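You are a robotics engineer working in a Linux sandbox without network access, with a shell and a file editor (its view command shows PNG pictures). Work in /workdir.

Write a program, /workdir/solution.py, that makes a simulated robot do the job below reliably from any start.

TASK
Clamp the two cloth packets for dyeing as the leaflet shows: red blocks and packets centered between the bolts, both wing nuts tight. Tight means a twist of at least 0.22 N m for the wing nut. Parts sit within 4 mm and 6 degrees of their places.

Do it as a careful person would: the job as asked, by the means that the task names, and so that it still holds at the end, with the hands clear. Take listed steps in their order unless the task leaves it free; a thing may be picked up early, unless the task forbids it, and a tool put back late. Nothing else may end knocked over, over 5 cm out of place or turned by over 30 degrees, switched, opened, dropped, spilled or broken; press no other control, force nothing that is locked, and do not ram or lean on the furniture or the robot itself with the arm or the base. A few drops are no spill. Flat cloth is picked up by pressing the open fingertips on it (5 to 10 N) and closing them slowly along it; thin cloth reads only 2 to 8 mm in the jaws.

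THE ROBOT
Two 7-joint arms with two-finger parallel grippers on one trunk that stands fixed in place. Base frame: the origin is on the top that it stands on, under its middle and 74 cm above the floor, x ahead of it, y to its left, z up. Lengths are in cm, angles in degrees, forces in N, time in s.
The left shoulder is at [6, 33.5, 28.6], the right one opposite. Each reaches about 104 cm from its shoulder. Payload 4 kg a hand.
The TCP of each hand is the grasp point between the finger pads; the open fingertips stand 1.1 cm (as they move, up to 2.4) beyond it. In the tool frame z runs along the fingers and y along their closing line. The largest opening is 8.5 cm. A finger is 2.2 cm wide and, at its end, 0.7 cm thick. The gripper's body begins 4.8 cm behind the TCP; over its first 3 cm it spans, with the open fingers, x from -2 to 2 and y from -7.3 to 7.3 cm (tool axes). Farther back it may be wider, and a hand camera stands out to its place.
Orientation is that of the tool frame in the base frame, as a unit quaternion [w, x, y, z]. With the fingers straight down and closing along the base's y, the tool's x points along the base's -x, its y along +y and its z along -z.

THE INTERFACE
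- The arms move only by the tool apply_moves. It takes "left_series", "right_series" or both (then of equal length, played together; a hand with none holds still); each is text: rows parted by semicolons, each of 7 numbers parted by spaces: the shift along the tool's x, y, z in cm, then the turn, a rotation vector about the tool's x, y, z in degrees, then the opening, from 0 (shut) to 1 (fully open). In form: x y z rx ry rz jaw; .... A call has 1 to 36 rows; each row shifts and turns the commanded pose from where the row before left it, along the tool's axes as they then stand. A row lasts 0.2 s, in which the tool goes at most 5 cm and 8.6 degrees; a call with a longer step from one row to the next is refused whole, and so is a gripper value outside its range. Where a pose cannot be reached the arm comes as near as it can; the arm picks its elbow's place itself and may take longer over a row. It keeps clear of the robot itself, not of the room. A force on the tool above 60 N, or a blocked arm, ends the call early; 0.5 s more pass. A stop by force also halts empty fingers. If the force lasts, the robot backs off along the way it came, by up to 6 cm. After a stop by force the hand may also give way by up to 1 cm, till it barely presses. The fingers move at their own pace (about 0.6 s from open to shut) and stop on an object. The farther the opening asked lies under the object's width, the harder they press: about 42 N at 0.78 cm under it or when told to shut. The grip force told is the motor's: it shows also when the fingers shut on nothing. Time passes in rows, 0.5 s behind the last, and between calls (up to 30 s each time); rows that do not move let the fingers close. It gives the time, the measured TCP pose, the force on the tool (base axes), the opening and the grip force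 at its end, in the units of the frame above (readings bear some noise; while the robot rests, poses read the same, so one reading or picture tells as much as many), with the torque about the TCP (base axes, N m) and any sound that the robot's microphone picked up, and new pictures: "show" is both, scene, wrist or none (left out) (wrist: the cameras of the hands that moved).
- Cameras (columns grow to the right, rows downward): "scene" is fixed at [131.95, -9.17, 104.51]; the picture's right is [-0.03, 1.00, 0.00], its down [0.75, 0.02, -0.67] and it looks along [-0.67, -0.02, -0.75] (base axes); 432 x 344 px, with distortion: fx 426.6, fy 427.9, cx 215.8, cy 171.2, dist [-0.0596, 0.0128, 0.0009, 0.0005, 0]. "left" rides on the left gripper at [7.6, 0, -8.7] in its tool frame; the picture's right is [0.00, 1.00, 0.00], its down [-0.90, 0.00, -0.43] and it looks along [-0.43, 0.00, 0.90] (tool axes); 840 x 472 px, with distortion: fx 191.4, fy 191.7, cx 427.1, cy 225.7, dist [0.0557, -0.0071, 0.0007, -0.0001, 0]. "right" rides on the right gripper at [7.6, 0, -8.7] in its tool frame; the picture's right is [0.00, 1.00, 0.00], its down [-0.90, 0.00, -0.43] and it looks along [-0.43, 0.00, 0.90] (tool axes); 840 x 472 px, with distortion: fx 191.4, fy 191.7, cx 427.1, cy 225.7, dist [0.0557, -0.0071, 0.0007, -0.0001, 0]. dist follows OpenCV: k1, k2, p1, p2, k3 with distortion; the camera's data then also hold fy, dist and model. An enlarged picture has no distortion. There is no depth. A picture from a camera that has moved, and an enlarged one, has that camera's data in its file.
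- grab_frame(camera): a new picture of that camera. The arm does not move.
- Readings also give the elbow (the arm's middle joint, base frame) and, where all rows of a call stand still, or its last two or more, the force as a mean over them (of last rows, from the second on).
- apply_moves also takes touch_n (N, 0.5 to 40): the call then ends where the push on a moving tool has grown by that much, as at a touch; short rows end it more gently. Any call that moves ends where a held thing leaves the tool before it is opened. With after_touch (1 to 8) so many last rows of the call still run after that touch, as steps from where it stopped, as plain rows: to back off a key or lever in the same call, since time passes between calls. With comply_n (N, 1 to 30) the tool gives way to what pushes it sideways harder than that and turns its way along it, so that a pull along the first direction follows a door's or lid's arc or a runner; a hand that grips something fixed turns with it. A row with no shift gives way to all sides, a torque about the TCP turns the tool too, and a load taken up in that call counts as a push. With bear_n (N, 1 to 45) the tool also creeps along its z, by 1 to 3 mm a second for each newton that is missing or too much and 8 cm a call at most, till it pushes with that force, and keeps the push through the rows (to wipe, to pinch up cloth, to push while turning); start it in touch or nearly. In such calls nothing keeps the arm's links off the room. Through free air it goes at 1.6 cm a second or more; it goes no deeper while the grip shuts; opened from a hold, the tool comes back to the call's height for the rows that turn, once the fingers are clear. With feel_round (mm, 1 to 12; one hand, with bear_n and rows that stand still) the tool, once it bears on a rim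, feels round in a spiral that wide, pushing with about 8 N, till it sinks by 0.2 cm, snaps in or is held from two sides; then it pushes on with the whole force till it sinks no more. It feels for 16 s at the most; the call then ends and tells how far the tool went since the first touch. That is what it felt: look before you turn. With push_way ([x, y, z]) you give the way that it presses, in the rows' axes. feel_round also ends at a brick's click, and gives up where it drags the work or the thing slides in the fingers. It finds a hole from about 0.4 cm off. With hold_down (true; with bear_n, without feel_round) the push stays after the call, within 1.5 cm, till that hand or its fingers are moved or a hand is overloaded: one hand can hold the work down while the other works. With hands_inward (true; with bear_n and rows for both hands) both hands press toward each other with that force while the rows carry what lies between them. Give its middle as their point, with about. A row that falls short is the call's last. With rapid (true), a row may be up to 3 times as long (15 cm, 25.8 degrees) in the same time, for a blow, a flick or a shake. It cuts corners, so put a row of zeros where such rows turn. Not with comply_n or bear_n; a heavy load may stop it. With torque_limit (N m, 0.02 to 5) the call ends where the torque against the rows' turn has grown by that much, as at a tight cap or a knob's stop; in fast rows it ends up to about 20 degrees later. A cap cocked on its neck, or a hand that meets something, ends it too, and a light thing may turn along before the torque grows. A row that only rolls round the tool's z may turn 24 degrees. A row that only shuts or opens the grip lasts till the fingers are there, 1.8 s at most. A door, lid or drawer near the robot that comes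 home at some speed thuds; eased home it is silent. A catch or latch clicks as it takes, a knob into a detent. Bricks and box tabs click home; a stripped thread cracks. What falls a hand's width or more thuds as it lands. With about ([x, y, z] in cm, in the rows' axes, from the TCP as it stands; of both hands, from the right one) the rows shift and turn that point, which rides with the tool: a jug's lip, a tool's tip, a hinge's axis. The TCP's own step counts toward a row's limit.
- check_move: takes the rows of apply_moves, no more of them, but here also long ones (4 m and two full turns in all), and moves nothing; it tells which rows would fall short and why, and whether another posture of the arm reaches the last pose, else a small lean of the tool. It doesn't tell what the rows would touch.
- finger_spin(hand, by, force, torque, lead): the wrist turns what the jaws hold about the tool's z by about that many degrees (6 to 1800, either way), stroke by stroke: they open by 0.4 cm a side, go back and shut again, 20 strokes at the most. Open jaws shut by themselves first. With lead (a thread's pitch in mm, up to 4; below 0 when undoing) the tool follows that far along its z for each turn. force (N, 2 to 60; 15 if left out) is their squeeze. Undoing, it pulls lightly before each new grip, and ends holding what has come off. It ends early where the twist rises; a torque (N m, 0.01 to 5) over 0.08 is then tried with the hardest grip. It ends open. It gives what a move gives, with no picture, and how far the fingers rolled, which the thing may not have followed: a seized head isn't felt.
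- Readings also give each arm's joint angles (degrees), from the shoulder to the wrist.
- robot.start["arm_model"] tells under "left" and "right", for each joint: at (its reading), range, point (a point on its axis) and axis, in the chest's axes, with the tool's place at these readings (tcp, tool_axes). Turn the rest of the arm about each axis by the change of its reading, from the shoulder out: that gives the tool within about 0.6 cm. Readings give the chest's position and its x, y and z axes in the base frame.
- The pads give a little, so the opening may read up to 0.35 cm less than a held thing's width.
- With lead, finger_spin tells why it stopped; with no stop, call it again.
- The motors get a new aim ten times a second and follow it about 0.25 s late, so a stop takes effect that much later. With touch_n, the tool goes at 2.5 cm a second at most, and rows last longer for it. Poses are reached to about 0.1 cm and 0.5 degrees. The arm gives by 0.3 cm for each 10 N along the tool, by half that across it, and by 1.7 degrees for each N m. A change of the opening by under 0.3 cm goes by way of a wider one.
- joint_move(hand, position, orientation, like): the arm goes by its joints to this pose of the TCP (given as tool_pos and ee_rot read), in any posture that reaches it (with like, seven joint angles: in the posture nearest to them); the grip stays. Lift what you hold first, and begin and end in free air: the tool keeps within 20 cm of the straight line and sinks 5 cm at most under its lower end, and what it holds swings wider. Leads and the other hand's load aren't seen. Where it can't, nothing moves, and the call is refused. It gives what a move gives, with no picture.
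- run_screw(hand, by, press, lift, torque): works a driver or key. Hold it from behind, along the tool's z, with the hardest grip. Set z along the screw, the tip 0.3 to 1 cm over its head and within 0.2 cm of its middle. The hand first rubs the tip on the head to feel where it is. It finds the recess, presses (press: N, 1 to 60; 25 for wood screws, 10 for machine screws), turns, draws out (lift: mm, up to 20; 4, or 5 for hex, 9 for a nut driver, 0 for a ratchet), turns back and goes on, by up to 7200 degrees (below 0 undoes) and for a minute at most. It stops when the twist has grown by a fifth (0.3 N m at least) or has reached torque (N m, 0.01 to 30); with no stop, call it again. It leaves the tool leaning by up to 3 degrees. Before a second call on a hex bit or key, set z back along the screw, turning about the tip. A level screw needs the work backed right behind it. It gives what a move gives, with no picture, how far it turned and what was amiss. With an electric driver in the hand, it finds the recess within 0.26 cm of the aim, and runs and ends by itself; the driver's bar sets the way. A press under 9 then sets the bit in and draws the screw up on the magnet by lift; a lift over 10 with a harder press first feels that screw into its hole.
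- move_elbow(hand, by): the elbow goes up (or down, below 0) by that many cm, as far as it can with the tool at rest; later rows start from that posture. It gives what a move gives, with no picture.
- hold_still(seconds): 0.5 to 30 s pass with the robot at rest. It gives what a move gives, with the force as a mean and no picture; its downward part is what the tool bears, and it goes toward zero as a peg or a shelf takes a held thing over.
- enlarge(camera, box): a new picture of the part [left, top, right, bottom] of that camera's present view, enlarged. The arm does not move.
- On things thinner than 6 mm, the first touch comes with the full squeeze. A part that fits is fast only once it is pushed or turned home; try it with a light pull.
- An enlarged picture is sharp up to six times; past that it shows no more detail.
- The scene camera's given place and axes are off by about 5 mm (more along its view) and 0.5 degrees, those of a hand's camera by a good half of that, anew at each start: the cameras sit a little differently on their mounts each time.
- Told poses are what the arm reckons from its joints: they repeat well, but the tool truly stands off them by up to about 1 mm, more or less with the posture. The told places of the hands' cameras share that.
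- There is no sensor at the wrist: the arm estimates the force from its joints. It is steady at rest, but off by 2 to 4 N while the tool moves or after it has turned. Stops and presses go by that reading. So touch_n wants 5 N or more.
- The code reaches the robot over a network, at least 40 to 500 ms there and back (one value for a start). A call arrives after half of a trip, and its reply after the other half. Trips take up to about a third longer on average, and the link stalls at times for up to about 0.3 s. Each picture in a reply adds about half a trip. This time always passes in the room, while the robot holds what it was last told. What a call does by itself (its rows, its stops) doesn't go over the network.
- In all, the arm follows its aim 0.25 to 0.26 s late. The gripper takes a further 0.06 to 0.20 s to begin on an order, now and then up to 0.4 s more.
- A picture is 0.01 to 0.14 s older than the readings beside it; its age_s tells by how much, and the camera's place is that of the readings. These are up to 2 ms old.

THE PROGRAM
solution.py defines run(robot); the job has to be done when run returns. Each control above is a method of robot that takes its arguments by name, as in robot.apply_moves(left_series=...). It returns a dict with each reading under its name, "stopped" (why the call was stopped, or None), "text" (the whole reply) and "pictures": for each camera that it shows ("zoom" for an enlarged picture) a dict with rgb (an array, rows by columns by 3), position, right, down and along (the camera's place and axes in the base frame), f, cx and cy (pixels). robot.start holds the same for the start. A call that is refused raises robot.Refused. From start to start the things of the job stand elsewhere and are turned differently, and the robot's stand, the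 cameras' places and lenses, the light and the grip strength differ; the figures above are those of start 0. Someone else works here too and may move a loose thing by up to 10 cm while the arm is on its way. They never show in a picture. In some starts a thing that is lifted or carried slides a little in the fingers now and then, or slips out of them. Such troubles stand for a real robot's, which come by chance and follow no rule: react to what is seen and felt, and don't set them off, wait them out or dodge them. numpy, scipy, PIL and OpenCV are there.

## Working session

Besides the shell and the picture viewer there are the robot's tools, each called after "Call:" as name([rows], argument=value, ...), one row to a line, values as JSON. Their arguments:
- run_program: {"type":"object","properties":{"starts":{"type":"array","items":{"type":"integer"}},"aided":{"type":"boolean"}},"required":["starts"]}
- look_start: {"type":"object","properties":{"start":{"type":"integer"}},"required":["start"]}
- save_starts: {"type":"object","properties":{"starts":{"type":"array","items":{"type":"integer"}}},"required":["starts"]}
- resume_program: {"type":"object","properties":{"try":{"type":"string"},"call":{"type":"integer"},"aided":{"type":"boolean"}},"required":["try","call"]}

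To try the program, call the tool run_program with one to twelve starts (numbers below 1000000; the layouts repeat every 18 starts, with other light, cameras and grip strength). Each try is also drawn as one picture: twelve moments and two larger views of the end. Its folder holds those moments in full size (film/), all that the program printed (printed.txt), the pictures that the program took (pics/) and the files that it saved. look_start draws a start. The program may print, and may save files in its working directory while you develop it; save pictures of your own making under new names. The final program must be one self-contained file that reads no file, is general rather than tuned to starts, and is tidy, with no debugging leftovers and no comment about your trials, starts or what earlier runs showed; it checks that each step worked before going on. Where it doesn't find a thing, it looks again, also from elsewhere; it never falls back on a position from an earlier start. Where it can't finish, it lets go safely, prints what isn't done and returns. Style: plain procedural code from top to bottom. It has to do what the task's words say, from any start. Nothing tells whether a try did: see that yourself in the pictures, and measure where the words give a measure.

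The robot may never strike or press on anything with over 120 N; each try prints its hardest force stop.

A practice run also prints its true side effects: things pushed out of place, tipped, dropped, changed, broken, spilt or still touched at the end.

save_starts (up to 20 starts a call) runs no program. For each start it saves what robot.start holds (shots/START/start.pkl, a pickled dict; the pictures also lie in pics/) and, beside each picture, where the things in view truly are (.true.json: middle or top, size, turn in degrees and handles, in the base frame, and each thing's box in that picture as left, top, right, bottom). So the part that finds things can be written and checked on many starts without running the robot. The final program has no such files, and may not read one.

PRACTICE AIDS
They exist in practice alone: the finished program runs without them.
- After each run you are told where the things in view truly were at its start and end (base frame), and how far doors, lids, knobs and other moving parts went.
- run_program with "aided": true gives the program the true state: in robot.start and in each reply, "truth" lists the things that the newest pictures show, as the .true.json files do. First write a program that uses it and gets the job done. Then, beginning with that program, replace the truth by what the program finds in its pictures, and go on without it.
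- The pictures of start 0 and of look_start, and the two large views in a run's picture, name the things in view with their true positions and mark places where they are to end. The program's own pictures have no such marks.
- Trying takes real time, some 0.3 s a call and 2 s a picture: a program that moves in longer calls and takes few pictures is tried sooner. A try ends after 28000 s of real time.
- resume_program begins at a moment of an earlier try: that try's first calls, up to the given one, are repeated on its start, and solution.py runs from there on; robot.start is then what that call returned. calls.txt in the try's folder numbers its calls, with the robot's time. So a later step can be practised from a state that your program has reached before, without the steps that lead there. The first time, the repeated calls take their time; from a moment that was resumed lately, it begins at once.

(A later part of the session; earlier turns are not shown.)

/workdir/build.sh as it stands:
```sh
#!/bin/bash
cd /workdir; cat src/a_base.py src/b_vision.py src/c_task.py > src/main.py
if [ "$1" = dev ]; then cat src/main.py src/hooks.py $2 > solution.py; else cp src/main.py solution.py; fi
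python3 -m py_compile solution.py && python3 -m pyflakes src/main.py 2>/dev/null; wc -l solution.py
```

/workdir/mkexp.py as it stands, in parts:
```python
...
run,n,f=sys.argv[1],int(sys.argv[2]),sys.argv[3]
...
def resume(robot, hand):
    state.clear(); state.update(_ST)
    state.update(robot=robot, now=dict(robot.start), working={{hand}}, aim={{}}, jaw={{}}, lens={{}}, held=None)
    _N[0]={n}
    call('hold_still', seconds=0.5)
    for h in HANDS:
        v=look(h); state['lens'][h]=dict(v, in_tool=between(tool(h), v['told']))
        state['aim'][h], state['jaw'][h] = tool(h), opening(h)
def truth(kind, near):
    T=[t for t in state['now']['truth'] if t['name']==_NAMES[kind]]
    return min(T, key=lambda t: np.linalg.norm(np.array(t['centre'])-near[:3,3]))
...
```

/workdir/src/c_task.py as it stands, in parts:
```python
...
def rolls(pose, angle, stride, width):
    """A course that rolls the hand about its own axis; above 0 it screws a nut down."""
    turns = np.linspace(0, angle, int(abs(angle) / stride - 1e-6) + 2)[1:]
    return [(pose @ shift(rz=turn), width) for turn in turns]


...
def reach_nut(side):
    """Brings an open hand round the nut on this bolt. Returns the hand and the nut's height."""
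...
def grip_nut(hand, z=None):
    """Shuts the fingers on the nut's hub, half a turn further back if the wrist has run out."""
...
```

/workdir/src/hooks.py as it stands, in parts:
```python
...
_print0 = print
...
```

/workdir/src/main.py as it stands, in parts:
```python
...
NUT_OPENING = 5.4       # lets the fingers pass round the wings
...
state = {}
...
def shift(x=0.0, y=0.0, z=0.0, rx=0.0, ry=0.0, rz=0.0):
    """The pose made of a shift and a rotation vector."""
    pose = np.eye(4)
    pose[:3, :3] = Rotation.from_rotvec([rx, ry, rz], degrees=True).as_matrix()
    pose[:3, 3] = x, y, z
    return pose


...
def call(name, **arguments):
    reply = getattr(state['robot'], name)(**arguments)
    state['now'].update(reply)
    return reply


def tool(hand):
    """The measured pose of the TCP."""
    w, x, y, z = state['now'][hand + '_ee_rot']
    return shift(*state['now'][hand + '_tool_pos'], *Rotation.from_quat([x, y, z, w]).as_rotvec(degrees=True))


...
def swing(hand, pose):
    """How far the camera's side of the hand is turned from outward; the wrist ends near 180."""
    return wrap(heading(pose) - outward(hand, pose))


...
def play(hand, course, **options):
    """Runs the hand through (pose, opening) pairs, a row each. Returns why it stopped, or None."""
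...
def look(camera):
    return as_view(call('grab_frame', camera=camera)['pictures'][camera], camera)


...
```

Call:
run_program(starts=[1,2,3,6], aided=true)

```text
start 1: the program ran to its end; ended at 733 s after 398 calls; force stops 0; side effects: none; picture: runs/021_start1/film.png
truly, at the start (base frame, cm): resist block middle [42.1, -19.5, 1.8], turned 45.0 degrees; cloth packet middle [27.2, -10.3, 1.9], turned 48.0 degrees; cloth packet middle [33.2, -16.3, 1.9], turned 41.0 degrees; resist block middle [36.4, -25.8, 1.8], turned 45.0 degrees; clamp bar middle [57.5, -11.3, 1.9], turned -122.0 degrees; steel washer middle [69.7, 8.1, 2.0], turned 45.0 degrees; steel washer middle [64.0, 13.8, 2.0], turned 45.0 degrees; wing nut middle [75.3, 13.8, 2.2], turned 65.0 degrees; wing nut middle [69.7, 19.4, 2.2], turned 85.0 degrees; clamp leaflet middle [22.8, 17.7, 13.3], turned 37.0 degrees; clamp base middle [47.0, 2.5, 6.4], turned 45.0 degrees; project board middle [49.9, -0.4, 1.0], turned 45.0 degrees
truly, at the end (base frame, cm): resist block middle [47.8, 2.1, 3.9], turned 68.0 degrees; cloth packet middle [47.8, 2.1, 5.4], turned 37.0 degrees; cloth packet middle [47.8, 2.1, 7.0], turned 38.0 degrees; resist block middle [47.9, 2.2, 8.4], turned 56.0 degrees; clamp bar middle [47.8, 2.0, 9.9], turned -142.0 degrees; steel washer middle [41.4, -2.9, 10.7], turned -110.0 degrees; steel washer middle [54.1, 6.9, 10.8], turned 58.0 degrees; wing nut middle [41.4, -2.9, 11.8], turned 148.0 degrees; wing nut middle [54.0, 6.9, 12.0], turned -86.0 degrees; clamp leaflet middle [22.8, 17.7, 13.3], turned 37.0 degrees; yarn cake middle [51.3, 76.0, 3.0], turned 18.0 degrees
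110 Trying again: the yellow packet is no longer where it was
278 Trying again: the washer does not go down to its place
615 Trying again: row 2 steps farther than a row can; nothing moved
654 Trying again: row 2 steps farther than a row can; nothing moved
728 Done: the packets are clamped and both wing nuts are tight.

start 2: the program ran to its end; ended at 697 s after 334 calls; force stops 1, the hardest at 60 N; side effects: none; picture: runs/021_start2/film.png
truly, at the start (base frame, cm): resist block middle [62.8, -22.0, 1.8], turned -12.0 degrees; cloth packet middle [46.5, -28.0, 1.9], turned 93.0 degrees; cloth packet middle [55.0, -28.0, 1.9], turned 86.0 degrees; resist block middle [65.4, -30.5, 1.8], turned 161.0 degrees; clamp bar middle [67.2, -4.2, 1.9], turned -125.0 degrees; steel washer middle [63.5, 15.0, 2.0], turned 90.0 degrees; steel washer middle [55.5, 15.0, 2.0], turned 90.0 degrees; wing nut middle [63.5, 23.0, 2.2], turned 110.0 degrees; wing nut middle [55.5, 23.0, 2.2], turned 130.0 degrees; clamp leaflet middle [24.5, -14.1, 13.3], turned 98.0 degrees; clamp base middle [51.5, -5.0, 6.4], turned 90.0 degrees; project board middle [55.5, -5.0, 1.0], turned 90.0 degrees
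truly, at the end (base frame, cm): cloth packet middle [51.5, -5.2, 5.4], turned 92.0 degrees; cloth packet middle [51.6, -5.2, 7.0], turned 92.0 degrees; resist block middle [51.6, -5.2, 8.4], turned -105.0 degrees; clamp bar middle [51.6, -5.4, 9.9], turned -87.0 degrees; steel washer middle [51.9, -13.2, 10.7], turned 47.0 degrees; steel washer middle [51.2, 2.6, 10.9], turned 149.0 degrees; wing nut middle [51.9, -13.3, 11.9], turned 63.0 degrees; wing nut middle [51.2, 2.7, 12.0], turned -147.0 degrees; yellow t-shirt middle [37.7, 52.1, 3.2], its own corners (two of the hem, then the upper outer ends) [[45.6, 52.6, 0.1], [38.4, 51.7, 0.1], [32.7, 61.9, 0.1], [43.2, 44.4, 0.1]], the middle of its top edge [29.3, 54.3, 0.5], 20% lying open; clamp leaflet middle [24.5, -14.1, 13.3], turned 98.0 degrees
443 Trying again: the nut is no longer where it was
628 Trying again: the fingers did not close well on a nut
660 Trying again: row 2 steps farther than a row can; nothing moved
688 Gave up: row 2 steps farther than a row can; nothing moved. Not done: tightening the nuts.

start 3: the program ran to its end; ended at 659 s after 333 calls; force stops 0; side effects: none; picture: runs/021_start3/film.png
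truly, at the start (base frame, cm): resist block middle [59.2, -27.2, 1.8], turned 105.0 degrees; cloth packet middle [41.5, -33.0, 1.9], turned 93.0 degrees; cloth packet middle [50.0, -33.0, 1.9], turned 86.0 degrees; resist block middle [59.0, -37.5, 1.8], turned 90.0 degrees; clamp bar middle [58.4, -4.8, 1.9], turned -80.0 degrees; steel washer middle [58.5, 10.0, 2.0], turned 90.0 degrees; steel washer middle [50.5, 10.0, 2.0], turned 90.0 degrees; wing nut middle [58.8, 16.3, 2.2], turned -139.0 degrees; wing nut middle [50.5, 18.0, 2.2], turned 130.0 degrees; clamp leaflet middle [18.7, 1.2, 13.3], turned 89.0 degrees; clamp base middle [46.5, -10.0, 6.4], turned 90.0 degrees; project board middle [50.5, -10.0, 1.0], turned 90.0 degrees
truly, at the end (base frame, cm): resist block middle [46.3, -9.8, 8.4], turned -164.0 degrees; cloth packet middle [46.4, -9.9, 5.4], turned -89.0 degrees; cloth packet middle [46.4, -9.9, 7.0], turned 91.0 degrees; resist block middle [46.3, -10.0, 3.9], turned -180.0 degrees; clamp bar middle [46.4, -9.9, 9.9], turned -90.0 degrees; steel washer middle [46.5, -17.9, 10.8], turned 111.0 degrees; steel washer middle [46.2, -1.9, 10.8], turned 128.0 degrees; wing nut middle [46.4, -17.9, 11.9], turned -108.0 degrees; wing nut middle [46.3, -1.9, 11.9], turned -124.0 degrees; yellow t-shirt middle [32.7, 47.1, 3.2], its own corners (two of the hem, then the upper outer ends) [[40.6, 47.6, 0.1], [33.4, 46.7, 0.1], [27.7, 56.9, 0.1], [38.2, 39.4, 0.1]], the middle of its top edge [24.3, 49.3, 0.5], 20% lying open
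595 Trying again: row 2 steps farther than a row can; nothing moved
621 Trying again: row 2 steps farther than a row can; nothing moved
649 Gave up: row 2 steps farther than a row can; nothing moved. Not done: tightening the nuts.

start 6: the program ran to its end; ended at 645 s after 324 calls; force stops 1, the hardest at 60 N; side effects: none; picture: runs/021_start6/film.png
truly, at the start (base frame, cm): resist block middle [42.1, -19.5, 1.8], turned 45.0 degrees; cloth packet middle [27.2, -10.3, 1.9], turned 48.0 degrees; cloth packet middle [33.2, -16.3, 1.9], turned 41.0 degrees; resist block middle [35.7, -24.8, 1.8], turned 163.0 degrees; clamp bar middle [60.7, -3.3, 1.9], turned 7.0 degrees; steel washer middle [69.7, 8.1, 2.0], turned 45.0 degrees; steel washer middle [64.0, 13.8, 2.0], turned 45.0 degrees; wing nut middle [75.3, 13.8, 2.2], turned 65.0 degrees; wing nut middle [69.7, 19.4, 2.2], turned 85.0 degrees; clamp leaflet middle [26.9, 22.6, 13.3], turned 44.0 degrees; clamp base middle [47.0, 2.5, 6.4], turned 45.0 degrees; project board middle [49.9, -0.4, 1.0], turned 45.0 degrees
truly, at the end (base frame, cm): resist block middle [47.4, 2.4, 4.0], turned 74.0 degrees; cloth packet middle [47.4, 2.3, 5.4], turned 44.0 degrees; cloth packet middle [47.5, 2.4, 7.0], turned 44.0 degrees; resist block middle [47.5, 2.4, 8.4], turned -169.0 degrees; clamp bar middle [47.3, 2.3, 9.9], turned 45.0 degrees; steel washer middle [41.7, -3.3, 10.8], turned 38.0 degrees; steel washer middle [53.0, 7.9, 10.8], turned 60.0 degrees; wing nut middle [41.6, -3.3, 11.9], turned 68.0 degrees; wing nut middle [53.1, 7.9, 12.0], turned 48.0 degrees; clamp leaflet middle [26.9, 22.6, 13.3], turned 44.0 degrees
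590 Trying again: row 2 steps farther than a row can; nothing moved
615 Trying again: row 2 steps farther than a row can; nothing moved
638 Gave up: the fingers did not close well on a nut. Not done: tightening the nuts.
```

```bash
cd /workdir; cat runs/021_start3/log.txt | awk '$1>560' | grep -v 'spot\|fit\|circle\|truth\|twist' | cut -c1-150 | head -70
```

```text
 561.3    #270 l 10  D[46.36 -17.81 13.85|h-141.9 t0.2] w 1.44 F [-0.4, -0.7, 0.2] Tz -0.44 J7 68.2  
 566.1    #271 l 11  D[46.33 -17.86 13.93|h38.1 t0.4] w 1.44 F [-1.1, 0.6, -1.9] Tz -0.16 J7 -65.4  
 568.9    #272 l 9  D[46.34 -17.85 13.86|h-109.8 t0.2] w 1.44 F [-1.5, 0.5, -1.6] Tz -0.25 J7 41.1  
 570.6    #273 l 2  D[46.35 -17.85 13.86|h-109.8 t0.2] w 5.41 F [-0.2, -0.4, -1.2] Tz -0.3 J7 41.2  
 573.5    #274 l 11  D[41.68 -11.87 17.89|h-52.1 t0.3] w 5.41 F [0.0, 0.3, -0.9] Tz -0.14 J7 -16.2  
 573.5 fix_bolt (view275 -1) -> True [46.35 -9.87 1.10|h90.0 t0.0] TRUE [46.4, -9.8, 6.4] y90.0 t0 z1.1 c0.0
 573.5 measure (view275 nut [46.35 -17.87 11.53|h90.0 t0.0]) -> [46.35 -17.87 11.53|h-86.3 t0.0] TRUE [46.4, -17.8, 12.1] y-87.0 t0 z11.0 c0.0
 576.6    #276 l 9  D[46.39 -17.90 16.84|h-108.8 t0.4] w 5.41 F [0.0, -0.3, -0.3] Tz -0.32 J7 41.1  
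 579.3    #278 l 8 {'touch_n': 8} D[46.36 -17.87 13.78|h-108.8 t0.2] w 5.36 F [-1.0, 1.3, 0.0] Tz 0.17 J7 40.1  
 579.3 reach_nut (-1) -> (left 10.99)  c0.2
 579.3 run_down (-1) -> None  c0.7
 579.3 == tighten (-1)
 582.2    #279 l 11  D[41.70 -11.89 17.85|h-52.1 t0.1] w 5.36 F [-0.6, 1.7, -1.0] Tz 0.27 J7 -16.4  
 582.2 fix_bolt (view280 -1) -> True [46.35 -9.86 1.10|h90.0 t0.0] TRUE [46.4, -9.8, 6.4] y90.0 t0 z1.1 c0.0
 582.2 measure (view280 nut [46.35 -17.86 10.99|h90.0 t0.0]) -> [46.35 -17.86 10.99|h-86.4 t0.0] TRUE [46.4, -17.8, 12.1] y-87.0 t0 z11.0 c0.0
 585.1    #281 l 9  D[46.39 -17.87 16.88|h-108.8 t0.1] w 5.41 F [0.1, 1.3, -0.1] Tz 0.04 J7 41.7  
 587.8    #283 l 8 {'touch_n': 8} D[46.42 -17.84 13.68|h-108.8 t0.1] w 5.36 F [0.9, 0.6, 0.2] Tz 0.22 J7 40.2  
 588.7    #284 l 1  D[46.32 -17.93 13.91|h-108.8 t0.1] w 5.36 F [0.0, -0.5, -0.4] Tz 0.1 J7 40.2  
 589.6    #285 l 1  D[46.39 -17.83 13.79|h-108.8 t0.0] w 5.36 F [0.3, 0.0, -0.4] Tz 0.17 J7 40.2  
 590.5    #286 l 1  D[46.33 -17.80 13.91|h-108.8 t0.1] w 5.41 F [0.5, 0.0, -0.6] Tz -0.01 J7 40.1  
 591.4    #287 l 1  D[46.34 -17.92 13.77|h-108.8 t0.1] w 5.41 F [0.8, 0.7, -0.8] Tz 0.05 J7 40.1  
 592.6    #288 l 1  D[46.30 -17.82 13.83|h-108.8 t0.1] w 5.41 F [0.4, 0.3, -0.3] Tz 0.07 J7 40.0  
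 592.6 reach_nut (-1) -> (left 11.00)  c0.2
 593.9    #289 l 1  D[46.30 -17.85 13.80|h-109.4 t0.0] w 1.44 F [1.5, -1.4, -0.1] Tz 0.1 J7 40.5  
 595.2    #290 l 2 {'bear_n': 15, 'hold_down': True} D[46.32 -17.87 13.71|h-133.1 t0.3] w 1.44 F [-2.9, 4.4, 14.4] Tz 0.07 J7 62.8  
 595.2 !! Trying again: row 2 steps farther than a row can; nothing moved
 595.2 == let_go ()
 596.9    #291 l 2  D[46.30 -17.94 12.93|h-133.2 t0.4] w 3.01 F [1.5, -0.9, 4.0] Tz -0.04 J7 62.6  
 598.2    #292 l 2  D[46.32 -17.91 17.75|h-133.2 t0.2] w 3.01 F [1.1, -0.4, -0.7] Tz -0.02 J7 64.9  
 598.2 let_go () -> None  c0.0
 598.2 == tighten (-1)
 601.3    #293 l 12  D[41.70 -11.77 17.67|h-52.1 t0.3] w 3.01 F [0.5, 0.2, -0.7] Tz 0.13 J7 -15.6  
 601.3 fix_bolt (view294 -1) -> True [46.32 -9.87 1.10|h90.0 t0.0] TRUE [46.3, -9.8, 6.4] y90.0 t0 z1.1 c0.0
 601.3 measure (view294 nut [46.33 -17.87 11.00|h90.0 t0.0]) -> [46.33 -17.87 11.00|h70.5 t0.0] TRUE [46.3, -17.8, 12.0] y-110.0 t0 z11.0 c0.0
 605.4    #295 l 15  D[46.30 -17.76 16.68|h47.8 t0.0] w 5.41 F [0.7, 0.1, 0.3] Tz 0.38 J7 -102.7  
 606.7    #297 l 1  D[46.37 -17.84 16.89|h48.2 t0.1] w 5.41 F [1.0, -0.3, -1.1] Tz 0.14 J7 -103.1  
 609.0    #298 l 8 {'touch_n': 8} D[46.37 -17.87 13.84|h48.2 t0.0] w 5.36 F [-1.0, -0.1, 2.0] Tz 0.14 J7 -103.3  
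 609.0 reach_nut (-1) -> (left 10.99)  c0.2
 610.5    #299 l 1  D[46.34 -17.85 13.86|h48.2 t0.1] w 1.44 F [-2.4, 1.4, 2.0] Tz 0.16 J7 -103.3  
 611.8    #300 l 2 {'bear_n': 15, 'hold_down': True} D[46.34 -17.86 13.84|h24.3 t0.3] w 1.44 F [-5.0, 6.3, 14.6] Tz 0.23 J7 -81.3  
 612.8    #301 l 1 {'bear_n': 15, 'hold_down': True} D[46.34 -17.87 13.81|h12.1 t0.4] w 1.44 F [-4.5, 5.1, 15.0] Tz 0.18 J7 -70.2  
 614.2    #302 l 2 {'bear_n': 15, 'hold_down': True} D[46.34 -17.89 13.77|h-11.8 t0.4] w 1.44 F [-4.8, 5.2, 15.2] Tz 0.11 J7 -48.1  
 615.5    #303 l 2 {'bear_n': 15, 'hold_down': True} D[46.34 -17.90 13.75|h-35.9 t0.3] w 1.44 F [-4.8, 6.0, 15.1] Tz 0.14 J7 -25.7  
 616.9    #304 l 2 {'bear_n': 15, 'hold_down': True} D[46.35 -17.92 13.73|h-59.9 t0.3] w 1.44 F [-4.2, 4.7, 15.2] Tz 0.12 J7 -3.3  
 618.2    #305 l 2 {'bear_n': 15, 'hold_down': True} D[46.35 -17.93 13.71|h-83.7 t0.2] w 1.44 F [-5.1, 3.8, 14.5] Tz 0.01 J7 18.8  
 619.5    #306 l 2 {'bear_n': 15, 'hold_down': True} D[46.33 -17.93 13.69|h-107.6 t0.5] w 1.44 F [-5.3, 5.1, 14.4] Tz 0.12 J7 41.1  
 620.9    #307 l 2 {'bear_n': 15, 'hold_down': True} D[46.33 -17.92 13.65|h-131.8 t0.2] w 1.44 F [-4.2, 4.4, 14.4] Tz -0.09 J7 64.1  
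 620.9 !! Trying again: row 2 steps farther than a row can; nothing moved
 620.9 == let_go ()
 622.4    #308 l 2  D[46.48 -17.94 12.94|h-131.8 t0.3] w 3.01 F [-0.2, 0.2, 5.1] Tz -0.14 J7 64.0  
 623.5    #309 l 2  D[46.31 -17.85 17.71|h-131.8 t0.2] w 3.01 F [0.3, 0.1, 0.4] Tz -0.27 J7 65.6  
 623.5 let_go () -> None  c0.0
 623.5 == tighten (-1)
 626.6    #310 l 12  D[41.50 -11.79 17.69|h-52.1 t0.2] w 3.01 F [-1.6, -0.3, 0.2] Tz 0.08 J7 -12.6  
 626.6 fix_bolt (view311 -1) -> True [46.36 -9.94 1.10|h90.0 t0.0] TRUE [46.4, -9.9, 6.4] y90.0 t0 z1.1 c0.0
 626.6 measure (view311 nut [46.36 -17.94 10.99|h90.0 t0.0]) -> [46.36 -17.94 10.99|h71.4 t0.0] TRUE [46.4, -17.9, 12.0] y71.0 t0 z10.9 c0.0
 630.8    #312 l 15  D[46.19 -17.87 16.75|h48.7 t0.1] w 5.41 F [-0.3, 1.1, 0.2] Tz 0.2 J7 -100.9  
 632.1    #314 l 1  D[46.37 -17.96 16.92|h49.2 t0.1] w 5.41 F [0.3, 0.7, 0.6] Tz 0.09 J7 -101.2  
 634.6    #315 l 9 {'touch_n': 8} D[46.41 -17.94 13.66|h49.2 t0.1] w 5.36 F [-0.1, -1.8, 0.6] Tz -0.01 J7 -101.1  
 635.5    #316 l 1  D[46.32 -17.86 13.82|h48.6 t0.1] w 5.41 F [-0.1, -0.4, 1.1] Tz -0.03 J7 -100.6  
 636.5    #317 l 1  D[46.35 -17.98 13.67|h49.1 t0.1] w 5.36 F [-0.3, 0.3, 0.8] Tz -0.01 J7 -101.2  
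 637.4    #318 l 1  D[46.39 -17.96 13.69|h49.2 t0.1] w 5.41 F [0.4, 0.3, 1.1] Tz -0.01 J7 -101.1  
 637.4 reach_nut (-1) -> (left 10.89)  c0.3
 638.9    #319 l 1  D[46.33 -17.93 13.69|h49.1 t0.1] w 1.44 F [-1.1, 1.7, 1.1] Tz 0.04 J7 -101.1  
 639.9    #320 l 1 {'bear_n': 15, 'hold_down': True} D[46.36 -17.94 13.69|h37.2 t0.2] w 1.44 F [-5.2, 5.9, 10.4] Tz -0.07 J7 -90.1  
 641.2    #321 l 2 {'bear_n': 15, 'hold_down': True} D[46.33 -17.93 13.58|h13.1 t0.2] w 1.44 F [-6.1, 6.9, 13.1] Tz 0.06 J7 -68.2  
 642.5    #322 l 2 {'bear_n': 15, 'hold_down': True} D[46.37 -17.92 13.45|h-10.8 t0.3] w 1.44 F [-4.3, 4.3, 14.1] Tz 0.1 J7 -46.2  
 643.9    #323 l 2 {'bear_n': 15, 'hold_down': True} D[46.38 -17.93 13.43|h-35.0 t0.3] w 1.44 F [-4.7, 5.7, 15.3] Tz 0.06 J7 -23.9  
 645.2    #324 l 2 {'bear_n': 15, 'hold_down': True} D[46.39 -17.95 13.41|h-58.9 t0.3] w 1.44 F [-4.6, 5.2, 14.6] Tz -0.07 J7 -1.9  
 646.6    #325 l 2 {'bear_n': 15, 'hold_down': True} D[46.38 -17.99 13.37|h-83.0 t0.4] w 1.44 F [-3.8, 5.0, 15.3] Tz -0.03 J7 20.4  
```

```bash
cd /workdir; cat runs/021_start1/log.txt | awk '$1>654' | grep -v 'spot\|fit\|circle\|truth\|fix_bolt' | sed "s/{'bear_n': 15, 'hold_down': True}/B/" | cut -c1-120 | grep -v 'twist (left)\|twist (right)'; grep -h -B3 -A1 'stops so far: 1' runs/021_start2/log.txt runs/021_start6/log.txt | grep -v truth | sed "s/{'bear_n': 15, 'hold_down': True}/B/" | cut -c1-200 | awk '/stopped in/{print p2;print p1;print;getline;print} {p2=p1;p1=$0}' | head -12
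```

```text
 655.2    #340 l 2  D[41.31 -3.27 12.89|h-129.1 t0.6] w 2.94 F [-1.2, -1.6, 7.2] Tz -0.13 J7 98.4  
 656.3    #341 l 2  D[41.18 -3.13 17.13|h-129.2 t0.3] w 2.94 F [-0.3, -1.9, -0.2] Tz -0.26 J7 96.6  
 656.3 let_go () -> None  c0.0
 656.3 == tighten (-1)
 659.8    #342 l 14  D[36.00 2.42 18.00|h-46.2 t0.1] w 2.94 F [-0.7, 0.7, 0.0] Tz -0.09 J7 26.0  
 659.8 measure (view343 nut [41.28 -3.15 10.99|h45.1 t0.0]) -> [41.28 -3.15 10.99|h76.6 t0.0] TRUE [41.3, -3.2, 11.9] y-
 663.9    #344 l 15  D[41.27 -3.16 17.05|h53.7 t0.4] w 5.47 F [-0.9, -0.3, 0.2] Tz -0.1 J7 -61.7  
 666.7    #346 l 9 {'touch_n': 8} D[41.28 -3.16 13.68|h53.7 t0.4] w 5.44 F [0.1, 0.0, 0.4] Tz -0.06 J7 -60.1  
 666.7 reach_nut (-1) -> (left 10.88)  c0.2
 668.1    #347 l 1  D[41.25 -3.18 13.68|h53.7 t0.3] w 1.44 F [0.3, -0.6, 0.1] Tz 0.05 J7 -60.1  
 669.1    #348 l 1 B D[41.25 -3.19 13.67|h42.5 t0.2] w 1.44 F [-3.5, 1.2, 12.2] Tz 0.23 J7 -50.3  
 670.1    #349 l 1 B D[41.26 -3.19 13.63|h30.3 t0.2] w 1.44 F [-2.4, 1.9, 10.6] Tz 0.1 J7 -39.5  
 671.3    #350 l 2 B D[41.26 -3.20 13.54|h6.1 t0.4] w 1.44 F [-3.7, 2.8, 18.7] Tz -0.1 J7 -19.0  
 672.6    #351 l 2 B D[41.28 -3.25 13.37|h-17.5 t0.5] w 1.47 F [0.4, 0.3, 2.6] Tz 0.28 J7 0.7  
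 673.6    #352 l 1 B D[41.29 -3.26 13.29|h-29.8 t0.3] w 1.47 F [-3.2, 0.4, 15.7] Tz 0.34 J7 10.7  
 674.5    #353 l 1 B D[41.31 -3.23 13.21|h-40.7 t0.4] w 1.54 F [-3.4, 1.8, 14.7] Tz 0.77 J7 20.0  
 676.9 twist (left 3) -> 0.73  c0.0
 678.3    #356 l 2  D[41.42 -3.20 12.85|h-41.9 t0.3] w 3.07 F [-1.2, 1.4, 8.2] Tz 0.02 J7 21.1  
 680.6 twist (left 3) -> 0.00  c0.0
 682.9    #359 l 2  D[41.44 -3.18 12.92|h-42.1 t0.4] w 5.41 F [0.5, 1.1, 0.6] Tz -0.21 J7 21.1  
 682.9 tighten (-1) -> None  c0.3
 682.9 == tighten (1)
 685.4    #360 l 9  D[45.88 11.89 17.17|h-29.0 t0.2] w 5.41 F [1.0, 0.9, -0.4] Tz -0.03 J7 26.3  
 685.4 measure (view361 nut [52.78 7.92 10.99|h45.1 t0.0]) -> [52.78 7.92 10.99|h19.2 t0.0] TRUE [52.8, 7.9, 12.0] y19.0
 688.0    #362 l 8  D[52.81 7.99 17.02|h-3.6 t0.2] w 5.41 F [0.5, 0.7, -0.6] Tz -0.01 J7 2.4  
 690.8    #364 l 9 {'touch_n': 8} D[52.83 7.88 13.84|h-3.6 t0.2] w 5.41 F [-0.2, -0.2, 0.2] Tz -0.02 J7 3.6  
 691.7    #365 l 1  D[52.84 7.97 13.81|h-3.6 t0.2] w 5.41 F [-0.7, -0.3, 0.2] Tz 0.01 J7 3.7  
 692.5    #366 l 1  D[52.75 7.87 13.85|h-3.1 t0.4] w 5.41 F [-0.1, -0.6, 0.6] Tz 0.02 J7 3.1  
 693.4    #367 l 1  D[52.80 7.97 13.81|h-3.1 t0.4] w 5.41 F [0.0, -0.4, 0.6] Tz -0.08 J7 3.3  
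 693.4 reach_nut (1) -> (left 10.99)  c0.3
 694.9    #368 l 1  D[52.81 7.95 13.77|h-3.6 t0.4] w 1.44 F [1.5, -1.6, 0.9] Tz -0.1 J7 3.7  
 696.2    #369 l 2 B D[52.84 7.93 13.71|h-27.0 t0.3] w 1.44 F [-3.3, -1.0, 13.1] Tz 0.16 J7 23.5  
 697.4    #370 l 2 B D[52.81 7.92 13.65|h-50.9 t0.4] w 1.47 F [-0.6, -1.6, 6.9] Tz 0.18 J7 43.4  
 698.7    #371 l 2 B D[52.81 7.93 13.59|h-74.7 t0.5] w 1.47 F [-3.9, -2.1, 15.1] Tz 0.22 J7 63.1  
 699.6    #372 l 1 B D[52.81 7.94 13.55|h-86.8 t0.3] w 1.47 F [-1.8, -0.6, 9.3] Tz 0.23 J7 73.3  
 700.6    #373 l 1 B D[52.81 7.94 13.54|h-98.1 t0.3] w 1.47 F [-3.5, -0.1, 15.5] Tz 0.62 J7 82.6  
 703.0 twist (left 3) -> 0.42  c0.0
 704.3    #376 l 2  D[52.85 7.98 13.03|h-99.1 t0.3] w 3.01 F [-0.9, -0.8, 5.3] Tz 0.04 J7 83.3  
 706.6 twist (left 3) -> 0.03  c0.0
 708.9    #379 l 2  D[52.80 7.98 13.08|h-99.3 t0.3] w 5.41 F [-0.6, -0.7, -0.1] Tz -0.16 J7 83.3  
 708.9 tighten (1) -> None  c0.4
 708.9 == tighten (-1)
 711.9    #380 l 12  D[36.11 2.07 17.73|h-46.3 t0.3] w 5.41 F [0.3, 0.2, 0.6] Tz -0.11 J7 18.4  
 711.9 measure (view381 nut [41.19 -3.03 10.90|h45.1 t0.0]) -> [41.19 -3.03 10.90|h-14.4 t0.0] TRUE [41.2, -3.0, 11.8] y
 713.8    #382 l 4  D[41.10 -3.00 16.71|h-37.0 t0.3] w 5.41 F [0.2, -0.3, 2.1] Tz 0.11 J7 10.6  
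 715.0    #384 l 1  D[41.10 -3.10 16.95|h-37.0 t0.4] w 5.41 F [0.1, -0.2, 1.2] Tz -0.03 J7 10.4  
 715.8    #385 l 1  D[41.19 -2.97 16.92|h-37.0 t0.3] w 5.41 F [-0.1, 0.0, 1.1] Tz -0.15 J7 10.6  
 718.3    #386 l 9 {'touch_n': 8} D[41.21 -3.02 13.75|h-37.0 t0.3] w 5.41 F [-0.1, -0.6, 0.1] Tz 0.19 J7 12.6  
 718.3 reach_nut (-1) -> (left 10.81)  c0.3
 719.7    #387 l 1  D[41.17 -3.05 13.78|h-37.0 t0.3] w 1.44 F [-1.3, -1.2, 0.7] Tz 0.08 J7 12.6  
 720.7    #388 l 1 B D[41.37 -2.91 13.75|h-47.6 t0.1] w 1.47 F [-0.7, 1.3, 10.2] Tz 0.64 J7 21.5  
 723.0 twist (left 3) -> 0.56  c0.0
 724.3    #391 l 2  D[41.21 -3.01 12.94|h-49.0 t0.3] w 3.01 F [0.6, 0.4, 0.1] Tz 0.13 J7 22.6  
 726.6 twist (left 3) -> 0.11  c0.0
 728.1    #394 l 2  D[41.21 -3.00 12.84|h-49.0 t0.3] w 5.41 F [0.3, 0.6, 0.0] Tz 0.07 J7 22.7  
 728.1 tighten (-1) -> None  c0.4
 728.1 !! Done: the packets are clamped and both wing nuts are tight.
 728.1 == let_go ()
 729.2    #395 l 2  D[41.17 -2.96 17.97|h-49.0 t0.3] w 5.41 F [0.5, -0.2, -1.4] Tz 0.04 J7 20.3  
 729.2 let_go () -> None  c0.0
 733.2    #396 l 16  D[39.01 45.59 32.93|h19.8 t0.1] w 5.41 F [0.7, 1.1, -0.8] Tz 0.15 J7 12.7  
 622.6    #288 l 2 B D[51.76 -13.13 13.71|h-133.2 t0.6] w 1.43 F [-5.9, 5.5, 14.2] Tz -0.03 J7 90.0  
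 622.6 twist (left) -> -0.03  c0.0
 628.0    #289 l 11  D[51.76 -13.25 13.34|h46.7 t0.4] w 1.43 F [0.5, -2.1, 2.9] Tz -0.07 J7 -68.0 stopped in row 11 (left hand): the force on the tool passed its limit at 60 N (the readings are from a
 628.0 !! Trying again: the fingers did not close well on a nut
 633.7    #316 l 2  D[41.62 -3.23 12.95|h45.2 t0.2] w 2.96 F [0.7, 0.5, 1.5] Tz 0.09 J7 -73.1  
 636.0 twist (left 3) -> 0.08  c0.0
 637.6    #319 l 1  D[41.60 -3.36 13.30|h45.2 t0.3] w 1.44 F [-0.7, 1.0, 5.6] Tz 0.23 J7 -73.2 stopped in row 1 (left hand): the force on the tool passed its limit at 60 N (the readings are from after
 637.6 !! Gave up: the fingers did not close well on a nut. Not done: tightening the nuts.
```

```bash
cd /workdir; cat > dev/e1.py <<'E'
def experiment(robot):
    h='left'; resume(robot,h)
    for side in -1,1,-1:
      done=False
      for _ in range(5):
        hand,z=reach_nut(side)
        grip_nut(hand); z0=tool(hand)[2,3]
        r=lambda: call('hold_still',seconds=0.5)[hand+'_wrist_torque'][2]
        out=['%d z%.2f g %.2f'%(side,z,r())]
        play(hand,[(state['aim'][hand],0)]*3,bear_n=12,hold_down=True); out.append('p %.2f |'%r()); T=0
        while swing(hand,state['aim'][hand])>-130 and tool(hand)[2,3]>z0-0.3:
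            step=20 if T<0.12 and z>10.93 else 8 if T<0.25 and z>10.85 else 4
            play(hand,rolls(state['aim'][hand],step,10,0),bear_n=12,hold_down=True)
            T0=state['now'][hand+'_wrist_torque'][2]; T=r()
            out.append('%d:%.2f/%.2f(%.2f)'%(step,T0,T,tool(hand)[2,3]-z0))
            if T>0.45: done=True; out.append('%.2f %.2f'%(r(),r())); break
        play(hand,[(shift(z=0.7)@state['aim'][hand],NUT_OPENING)]*3); out.append('rel %.2f %.2f %.2f z %.2f'%(r(),r(),r(),tool(hand)[2,3]-z0))
        look(hand); t=truth('base',state['base']) if any(t['name']=='clamp base' for t in state['now']['truth']) else truth('bar',state['base'])
        _print0(*out,t['centre'],t['yaw'])
        if done: break
E
python3 mkexp.py 021_start3 279 dev/e1.py
```

```text
(no output)
```

Call:
resume_program(try="021_start3", call=279, aided=true)

```text
start 3: the program ran to its end; ended at 1013 s after 357 calls; force stops 0; side effects: none; picture: runs/022_start3/film.png
truly, at the start (base frame, cm): resist block middle [59.2, -27.2, 1.8], turned 105.0 degrees; cloth packet middle [41.5, -33.0, 1.9], turned 93.0 degrees; cloth packet middle [50.0, -33.0, 1.9], turned 86.0 degrees; resist block middle [59.0, -37.5, 1.8], turned 90.0 degrees; clamp bar middle [58.4, -4.8, 1.9], turned -80.0 degrees; steel washer middle [58.5, 10.0, 2.0], turned 90.0 degrees; steel washer middle [50.5, 10.0, 2.0], turned 90.0 degrees; wing nut middle [58.8, 16.3, 2.2], turned -139.0 degrees; wing nut middle [50.5, 18.0, 2.2], turned 130.0 degrees; clamp leaflet middle [18.7, 1.2, 13.3], turned 89.0 degrees; clamp base middle [46.5, -10.0, 6.4], turned 90.0 degrees; project board middle [50.5, -10.0, 1.0], turned 90.0 degrees
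truly, at the end (base frame, cm): resist block middle [49.9, -10.5, 8.4], turned 175.0 degrees; cloth packet middle [49.9, -10.7, 5.4], turned -111.0 degrees; cloth packet middle [49.9, -10.6, 7.0], turned 69.0 degrees; clamp bar middle [49.9, -10.6, 9.9], turned -111.0 degrees; steel washer middle [47.0, -18.1, 10.7], turned 89.0 degrees; steel washer middle [52.7, -3.1, 10.8], turned 107.0 degrees; wing nut middle [46.9, -18.1, 11.9], turned 104.0 degrees; wing nut middle [52.7, -3.2, 11.9], turned -180.0 degrees; clamp base middle [49.8, -10.6, 6.4], turned 69.0 degrees; project board middle [50.6, -10.1, 1.0], turned 90.0 degrees; clamp leaflet middle [18.7, 1.2, 13.3], turned 89.0 degrees
04) 8:-0.01/0.00(-0.05) 8:-0.07/-0.10(-0.06) 8:-0.13/-0.14(-0.07) 8:-0.15/-0.16(-0.07) 8:-0.14/-0.18(-0.08) 8:-0.29/-0.28(-0.09) 8:-0.19/-0.18(-0.09) 8:-0.22/-0.22(-0.10) 8:-0.42/-0.45(-0.10) rel -0.37 -0.39 -0.39 z -0.27 [46.4, -9.9, 6.4] 90.0
-1 z11.00 g -0.03 p -0.08 | 20:0.02/-0.05(-0.04) 20:-0.01/-0.03(-0.09) 20:-0.05/-0.07(-0.12) 20:-0.17/-0.17(-0.14) 20:-0.26/-0.24(-0.16) 20:-0.28/-0.29(-0.19) 20:-0.34/-0.38(-0.21) 20:-0.46/-0.47(-0.24) 20:-0.51/-0.53(-0.25) rel -0.64 -0.65 -0.60 z -0.38 [46.4, -10.0, 6.4] 90.0
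-1 z10.88 g 0.00 p 0.01 | 8:-0.08/-0.03(-0.02) 8:-0.02/-0.04(-0.03) 8:-0.11/-0.07(-0.05) 8:0.08/0.06(-0.07) 8:-0.13/-0.14(-0.08) 8:-0.03/-0.04(-0.09) 8:-0.04/-0.04(-0.10) 8:-0.06/-0.01(-0.11) 8:-0.16/-0.18(-0.12) 8:-0.11/-0.14(-0.12) 8:-0.24/-0.20(-0.12) 8:-0.22/-0.31(-0.14) 8:-0.24/-0.22(-0.14) 8:-0.26/-0.30(-0.15) 8:-0.32/-0.34(-0.16) 8:-0.31/-0.31(-0.17) 8:-0.33/-0.38(-0.17) 8:-0.42/-0.44(-0.15) 8:-0.40/-0.44(-0.16) 8:-0.38/-0.41(-0.17) 8:-0.49/-0.52(-0.17) 8:-0.50/-0.57(-0.18) rel -0.60 -0.61 -0.61 z -0.31 [46.5, -10.1, 6.4] 90.0
-1 z10.86 g 0.11 p 0.05 | 8:0.15/0.10(-0.06) 8:0.21/0.13(-0.07) 8:0.41/0.29(-0.07) 4:0.38/0.32(-0.08) 4:0.37/0.22(-0.08) 8:0.20/0.13(-0.12) 8:0.10/0.17(-0.17) 8:0.17/0.03(-0.22) 8:0.17/0.02(-0.33) rel -0.05 -0.06 -0.02 z -0.55 [46.7, -10.1, 6.4] 89.0
-1 z10.84 g -0.12 p -0.07 | 4:0.18/0.11(-0.21) 4:0.14/0.03(-0.30) 4:0.16/0.13(-0.41) rel -0.07 -0.05 -0.04 z -0.48 [46.8, -10.2, 6.4] 89.0
1 z10.89 g 0.06 p -0.04 | 8:0.06/0.08(-0.18) 8:0.23/0.20(-0.23) 8:0.32/0.23(-0.29) 8:0.21/0.22(-0.38) rel 0.04 0.05 0.06 z -0.45 [46.8, -10.2, 6.4] 89.0
1 z10.81 g 0.09 p 0.11 | 4:0.24/0.19(-0.23) 4:0.43/0.29(-0.25) 4:0.53/0.38(-0.25) 4:0.45/0.34(-0.26) 4:0.52/0.33(-0.29) 4:0.36/0.27(-0.33) rel 0.09 0.10 0.09 z -0.39 [46.8, -10.2, 6.4] 88.0
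1 z10.94 g -0.03 p 0.01 | 20:0.39/0.16(-0.21) 8:0.27/0.30(-0.25) 4:0.68/0.44(-0.28) 4:0.57/0.51(-0.29) 0.43 0.34 rel 0.01 0.01 0.02 z -0.36 [46.9, -10.2, 6.4] 88.0
-1 z10.92 g 0.04 p -0.04 | 8:0.30/0.19(-0.20) 8:0.35/0.36(-0.24) 4:0.25/0.19(-0.34) rel -0.10 -0.12 -0.10 z -0.49 [48.7, -10.4, 6.4] 75.0
-1 z10.81 g 0.00 p 0.05 | 4:0.28/0.29(-0.19) 4:0.42/0.29(-0.28) 4:0.45/0.38(-0.34) rel -0.13 -0.10 -0.10 z -0.49 [49.0, -10.5, 6.4] 74.0
-1 z10.82 g -0.05 p 0.08 | 4:0.37/0.26(-0.28) 4:0.52/0.20(-0.35) rel 0.02 0.01 -0.01 z -0.50 [49.1, -10.5, 6.4] 73.0
-1 z10.83 g 0.01 p 0.00 | 4:0.45/0.37(-0.21) 4:0.51/0.40(-0.20) 4:0.67/0.49(-0.22) 0.36 0.29 rel -0.10 -0.09 -0.10 z -0.31 [49.8, -10.6, 6.4] 69.0
```

```bash
cd /workdir; L=runs/022_start3/log.txt; grep -c . $L; grep -i 'sound\|crack\|click' $L | head -3 | cut -c1-300; grep 'measure (\|reach_nut' $L | sed 's/measure (view[0-9]* nut \[[^]]*\])//' | cut -c1-110 | paste - - | cut -c1-150; awk '/reach_nut/{k++} k==4' $L | grep '#' | sed "s/{'bear_n': 12, 'hold_down': True}/B/" | cut -c1-110 | head -14;  awk '/reach_nut/{k++} k==9' $L | grep '#' | sed "s/{'bear_n': 12, 'hold_down': True}/B/" | cut -c1-110 | head -7
```

```text
409
 585.9  -> [46.33 -17.84 11.53|h-86.4 t0.0] TRUE [46.4, -17.8, 12.1] y-87.0 t0 z11.0 c0.0	 596.4 reach_nut (-1) -> (left 10.90)  c0.3
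 633.3  -> [46.40 -17.89 10.90|h14.3 t0.0] TRUE [46.4, -17.9, 12.0] y-166.0 t0 z11.0 c0.0	 641.5 reach_nut (-1) -> (left 11.00)  c0.3
 679.2  -> [46.42 -18.01 11.00|h15.3 t0.0] TRUE [46.4, -18.0, 12.0] y15.0 t0 z10.9 c0.0	 684.8 reach_nut (-1) -> (left 10.88)  c0.3
 746.8  -> [46.50 -18.12 10.88|h21.2 t0.0] TRUE [46.5, -18.1, 11.9] y-159.0 t0 z10.9 c0.0	 752.8 reach_nut (-1) -> (left 10.86)  c0.3
 784.5  -> [46.52 -18.18 10.86|h-40.2 t0.0] TRUE [46.6, -18.1, 11.9] y140.0 t0 z10.8 c0.0	 789.4 reach_nut (-1) -> (left 10.84)  c0.3
 808.9  -> [46.95 -2.22 10.81|h73.3 t0.0] TRUE [47.0, -2.2, 12.0] y-107.0 t0 z10.9 c0.0	 820.3 reach_nut (1) -> (left 10.89)  c0.3
 842.4  -> [46.96 -2.23 10.89|h44.4 t0.0] TRUE [47.0, -2.2, 11.9] y-136.0 t0 z10.9 c0.0	 848.4 reach_nut (1) -> (left 10.81)  c0.3
 874.5  -> [47.04 -2.26 10.81|h24.1 t0.0] TRUE [47.1, -2.2, 11.9] y-156.0 t0 z10.9 c0.0	 888.5 reach_nut (1) -> (left 10.94)  c0.2
 912.3  -> [46.55 -18.29 10.84|h-45.1 t0.0] TRUE [46.6, -18.2, 11.9] y135.0 t0 z10.8 c0.0	 918.2 reach_nut (-1) -> (left 10.92)  c0.3
 937.5  -> [46.71 -18.15 10.92|h-59.9 t0.0] TRUE [46.7, -18.1, 11.9] y120.0 t0 z10.8 c0.0	 942.7 reach_nut (-1) -> (left 10.81)  c0.2
 962.6  -> [46.80 -18.18 10.81|h-66.8 t0.0] TRUE [46.8, -18.2, 11.9] y113.0 t0 z10.8 c0.0	 969.9 reach_nut (-1) -> (left 10.82)  c0.3
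 987.5  -> [46.81 -18.24 10.82|h-70.7 t0.0] TRUE [46.8, -18.2, 11.9] y109.0 t0 z10.8 c0.0	 993.9 reach_nut (-1) -> (left 10.83)  c0.3
 754.3    #420 l 1  D[46.51 -18.08 13.72|h-1.1 t0.2] w 1.44 F [-0.6, 0.7, -1.1] Tz 0.11 J7 -52.4  
 756.8    #422 l 3 B D[46.51 -18.08 13.71|h-1.3 t0.4] w 1.44 F [-3.9, 5.4, 11.8] Tz 0.07 J7 -52.4  
 758.9    #424 l 1 B D[46.51 -18.12 13.66|h-8.6 t0.5] w 1.44 F [-3.6, 5.5, 14.1] Tz 0.15 J7 -45.6  
 761.1    #426 l 1 B D[46.52 -18.13 13.66|h-16.6 t0.5] w 1.44 F [-4.3, 4.6, 11.9] Tz 0.21 J7 -38.4  
 763.2    #428 l 1 B D[46.52 -18.14 13.65|h-24.6 t0.6] w 1.44 F [-2.8, 5.2, 9.5] Tz 0.41 J7 -31.0  
 765.3    #430 l 1 B D[46.52 -18.14 13.64|h-28.5 t0.7] w 1.47 F [-4.2, 4.9, 12.0] Tz 0.38 J7 -27.4  
 767.4    #432 l 1 B D[46.54 -18.16 13.64|h-32.4 t0.5] w 1.47 F [-3.4, 4.8, 11.2] Tz 0.37 J7 -23.8  
 769.6    #434 l 1 B D[46.55 -18.17 13.62|h-40.9 t0.3] w 1.47 F [-2.5, 5.6, 9.8] Tz 0.2 J7 -15.9  
 771.7    #436 l 1 B D[46.55 -18.16 13.57|h-48.7 t0.6] w 1.47 F [-3.1, 5.5, 12.1] Tz 0.1 J7 -8.7  
 773.8    #438 l 1 B D[46.56 -18.18 13.53|h-56.6 t0.4] w 1.47 F [-0.8, 4.2, 11.5] Tz 0.17 J7 -1.4  
 775.9    #440 l 1 B D[46.59 -18.16 13.47|h-64.6 t0.6] w 1.47 F [-2.7, 5.0, 13.0] Tz 0.17 J7 5.9  
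 778.4    #442 l 3  D[46.46 -18.14 13.15|h-65.4 t0.3] w 5.41 F [1.4, -0.2, -0.6] Tz -0.06 J7 6.6  
 784.5    #447 l 7  D[41.79 -12.14 17.96|h-52.0 t0.4] w 5.41 F [0.1, -0.2, -1.1] Tz -0.11 J7 -7.3  
 786.5    #449 l 4  D[46.54 -18.15 16.96|h-62.7 t0.2] w 5.41 F [0.5, -0.4, -0.1] Tz -0.02 J7 4.9  
 919.5    #559 l 1  D[46.54 -18.30 13.75|h-67.6 t0.3] w 1.44 F [0.5, -1.3, -0.1] Tz -0.13 J7 8.6  
 922.0    #561 l 3 B D[46.48 -18.33 13.68|h-67.3 t0.3] w 1.44 F [-3.1, 4.4, 14.3] Tz -0.02 J7 8.4  
 924.1    #563 l 1 B D[46.62 -18.20 13.56|h-74.9 t0.3] w 1.52 F [-4.7, 5.8, 15.3] Tz 0.3 J7 15.7  
 926.3    #565 l 1 B D[46.73 -18.13 13.52|h-82.5 t0.4] w 1.57 F [-1.7, 4.0, 11.6] Tz 0.35 J7 22.6  
 928.4    #567 l 1 B D[46.73 -18.15 13.48|h-86.5 t0.3] w 1.52 F [-2.2, 4.1, 14.9] Tz 0.25 J7 26.4  
 930.9    #569 l 3  D[46.51 -18.28 13.26|h-87.7 t0.3] w 5.41 F [0.2, 0.4, 0.1] Tz -0.11 J7 27.2  
 937.5    #574 l 10  D[41.83 -12.27 17.95|h-52.0 t0.4] w 5.41 F [-0.9, -1.2, -0.3] Tz -0.07 J7 -7.2  
```

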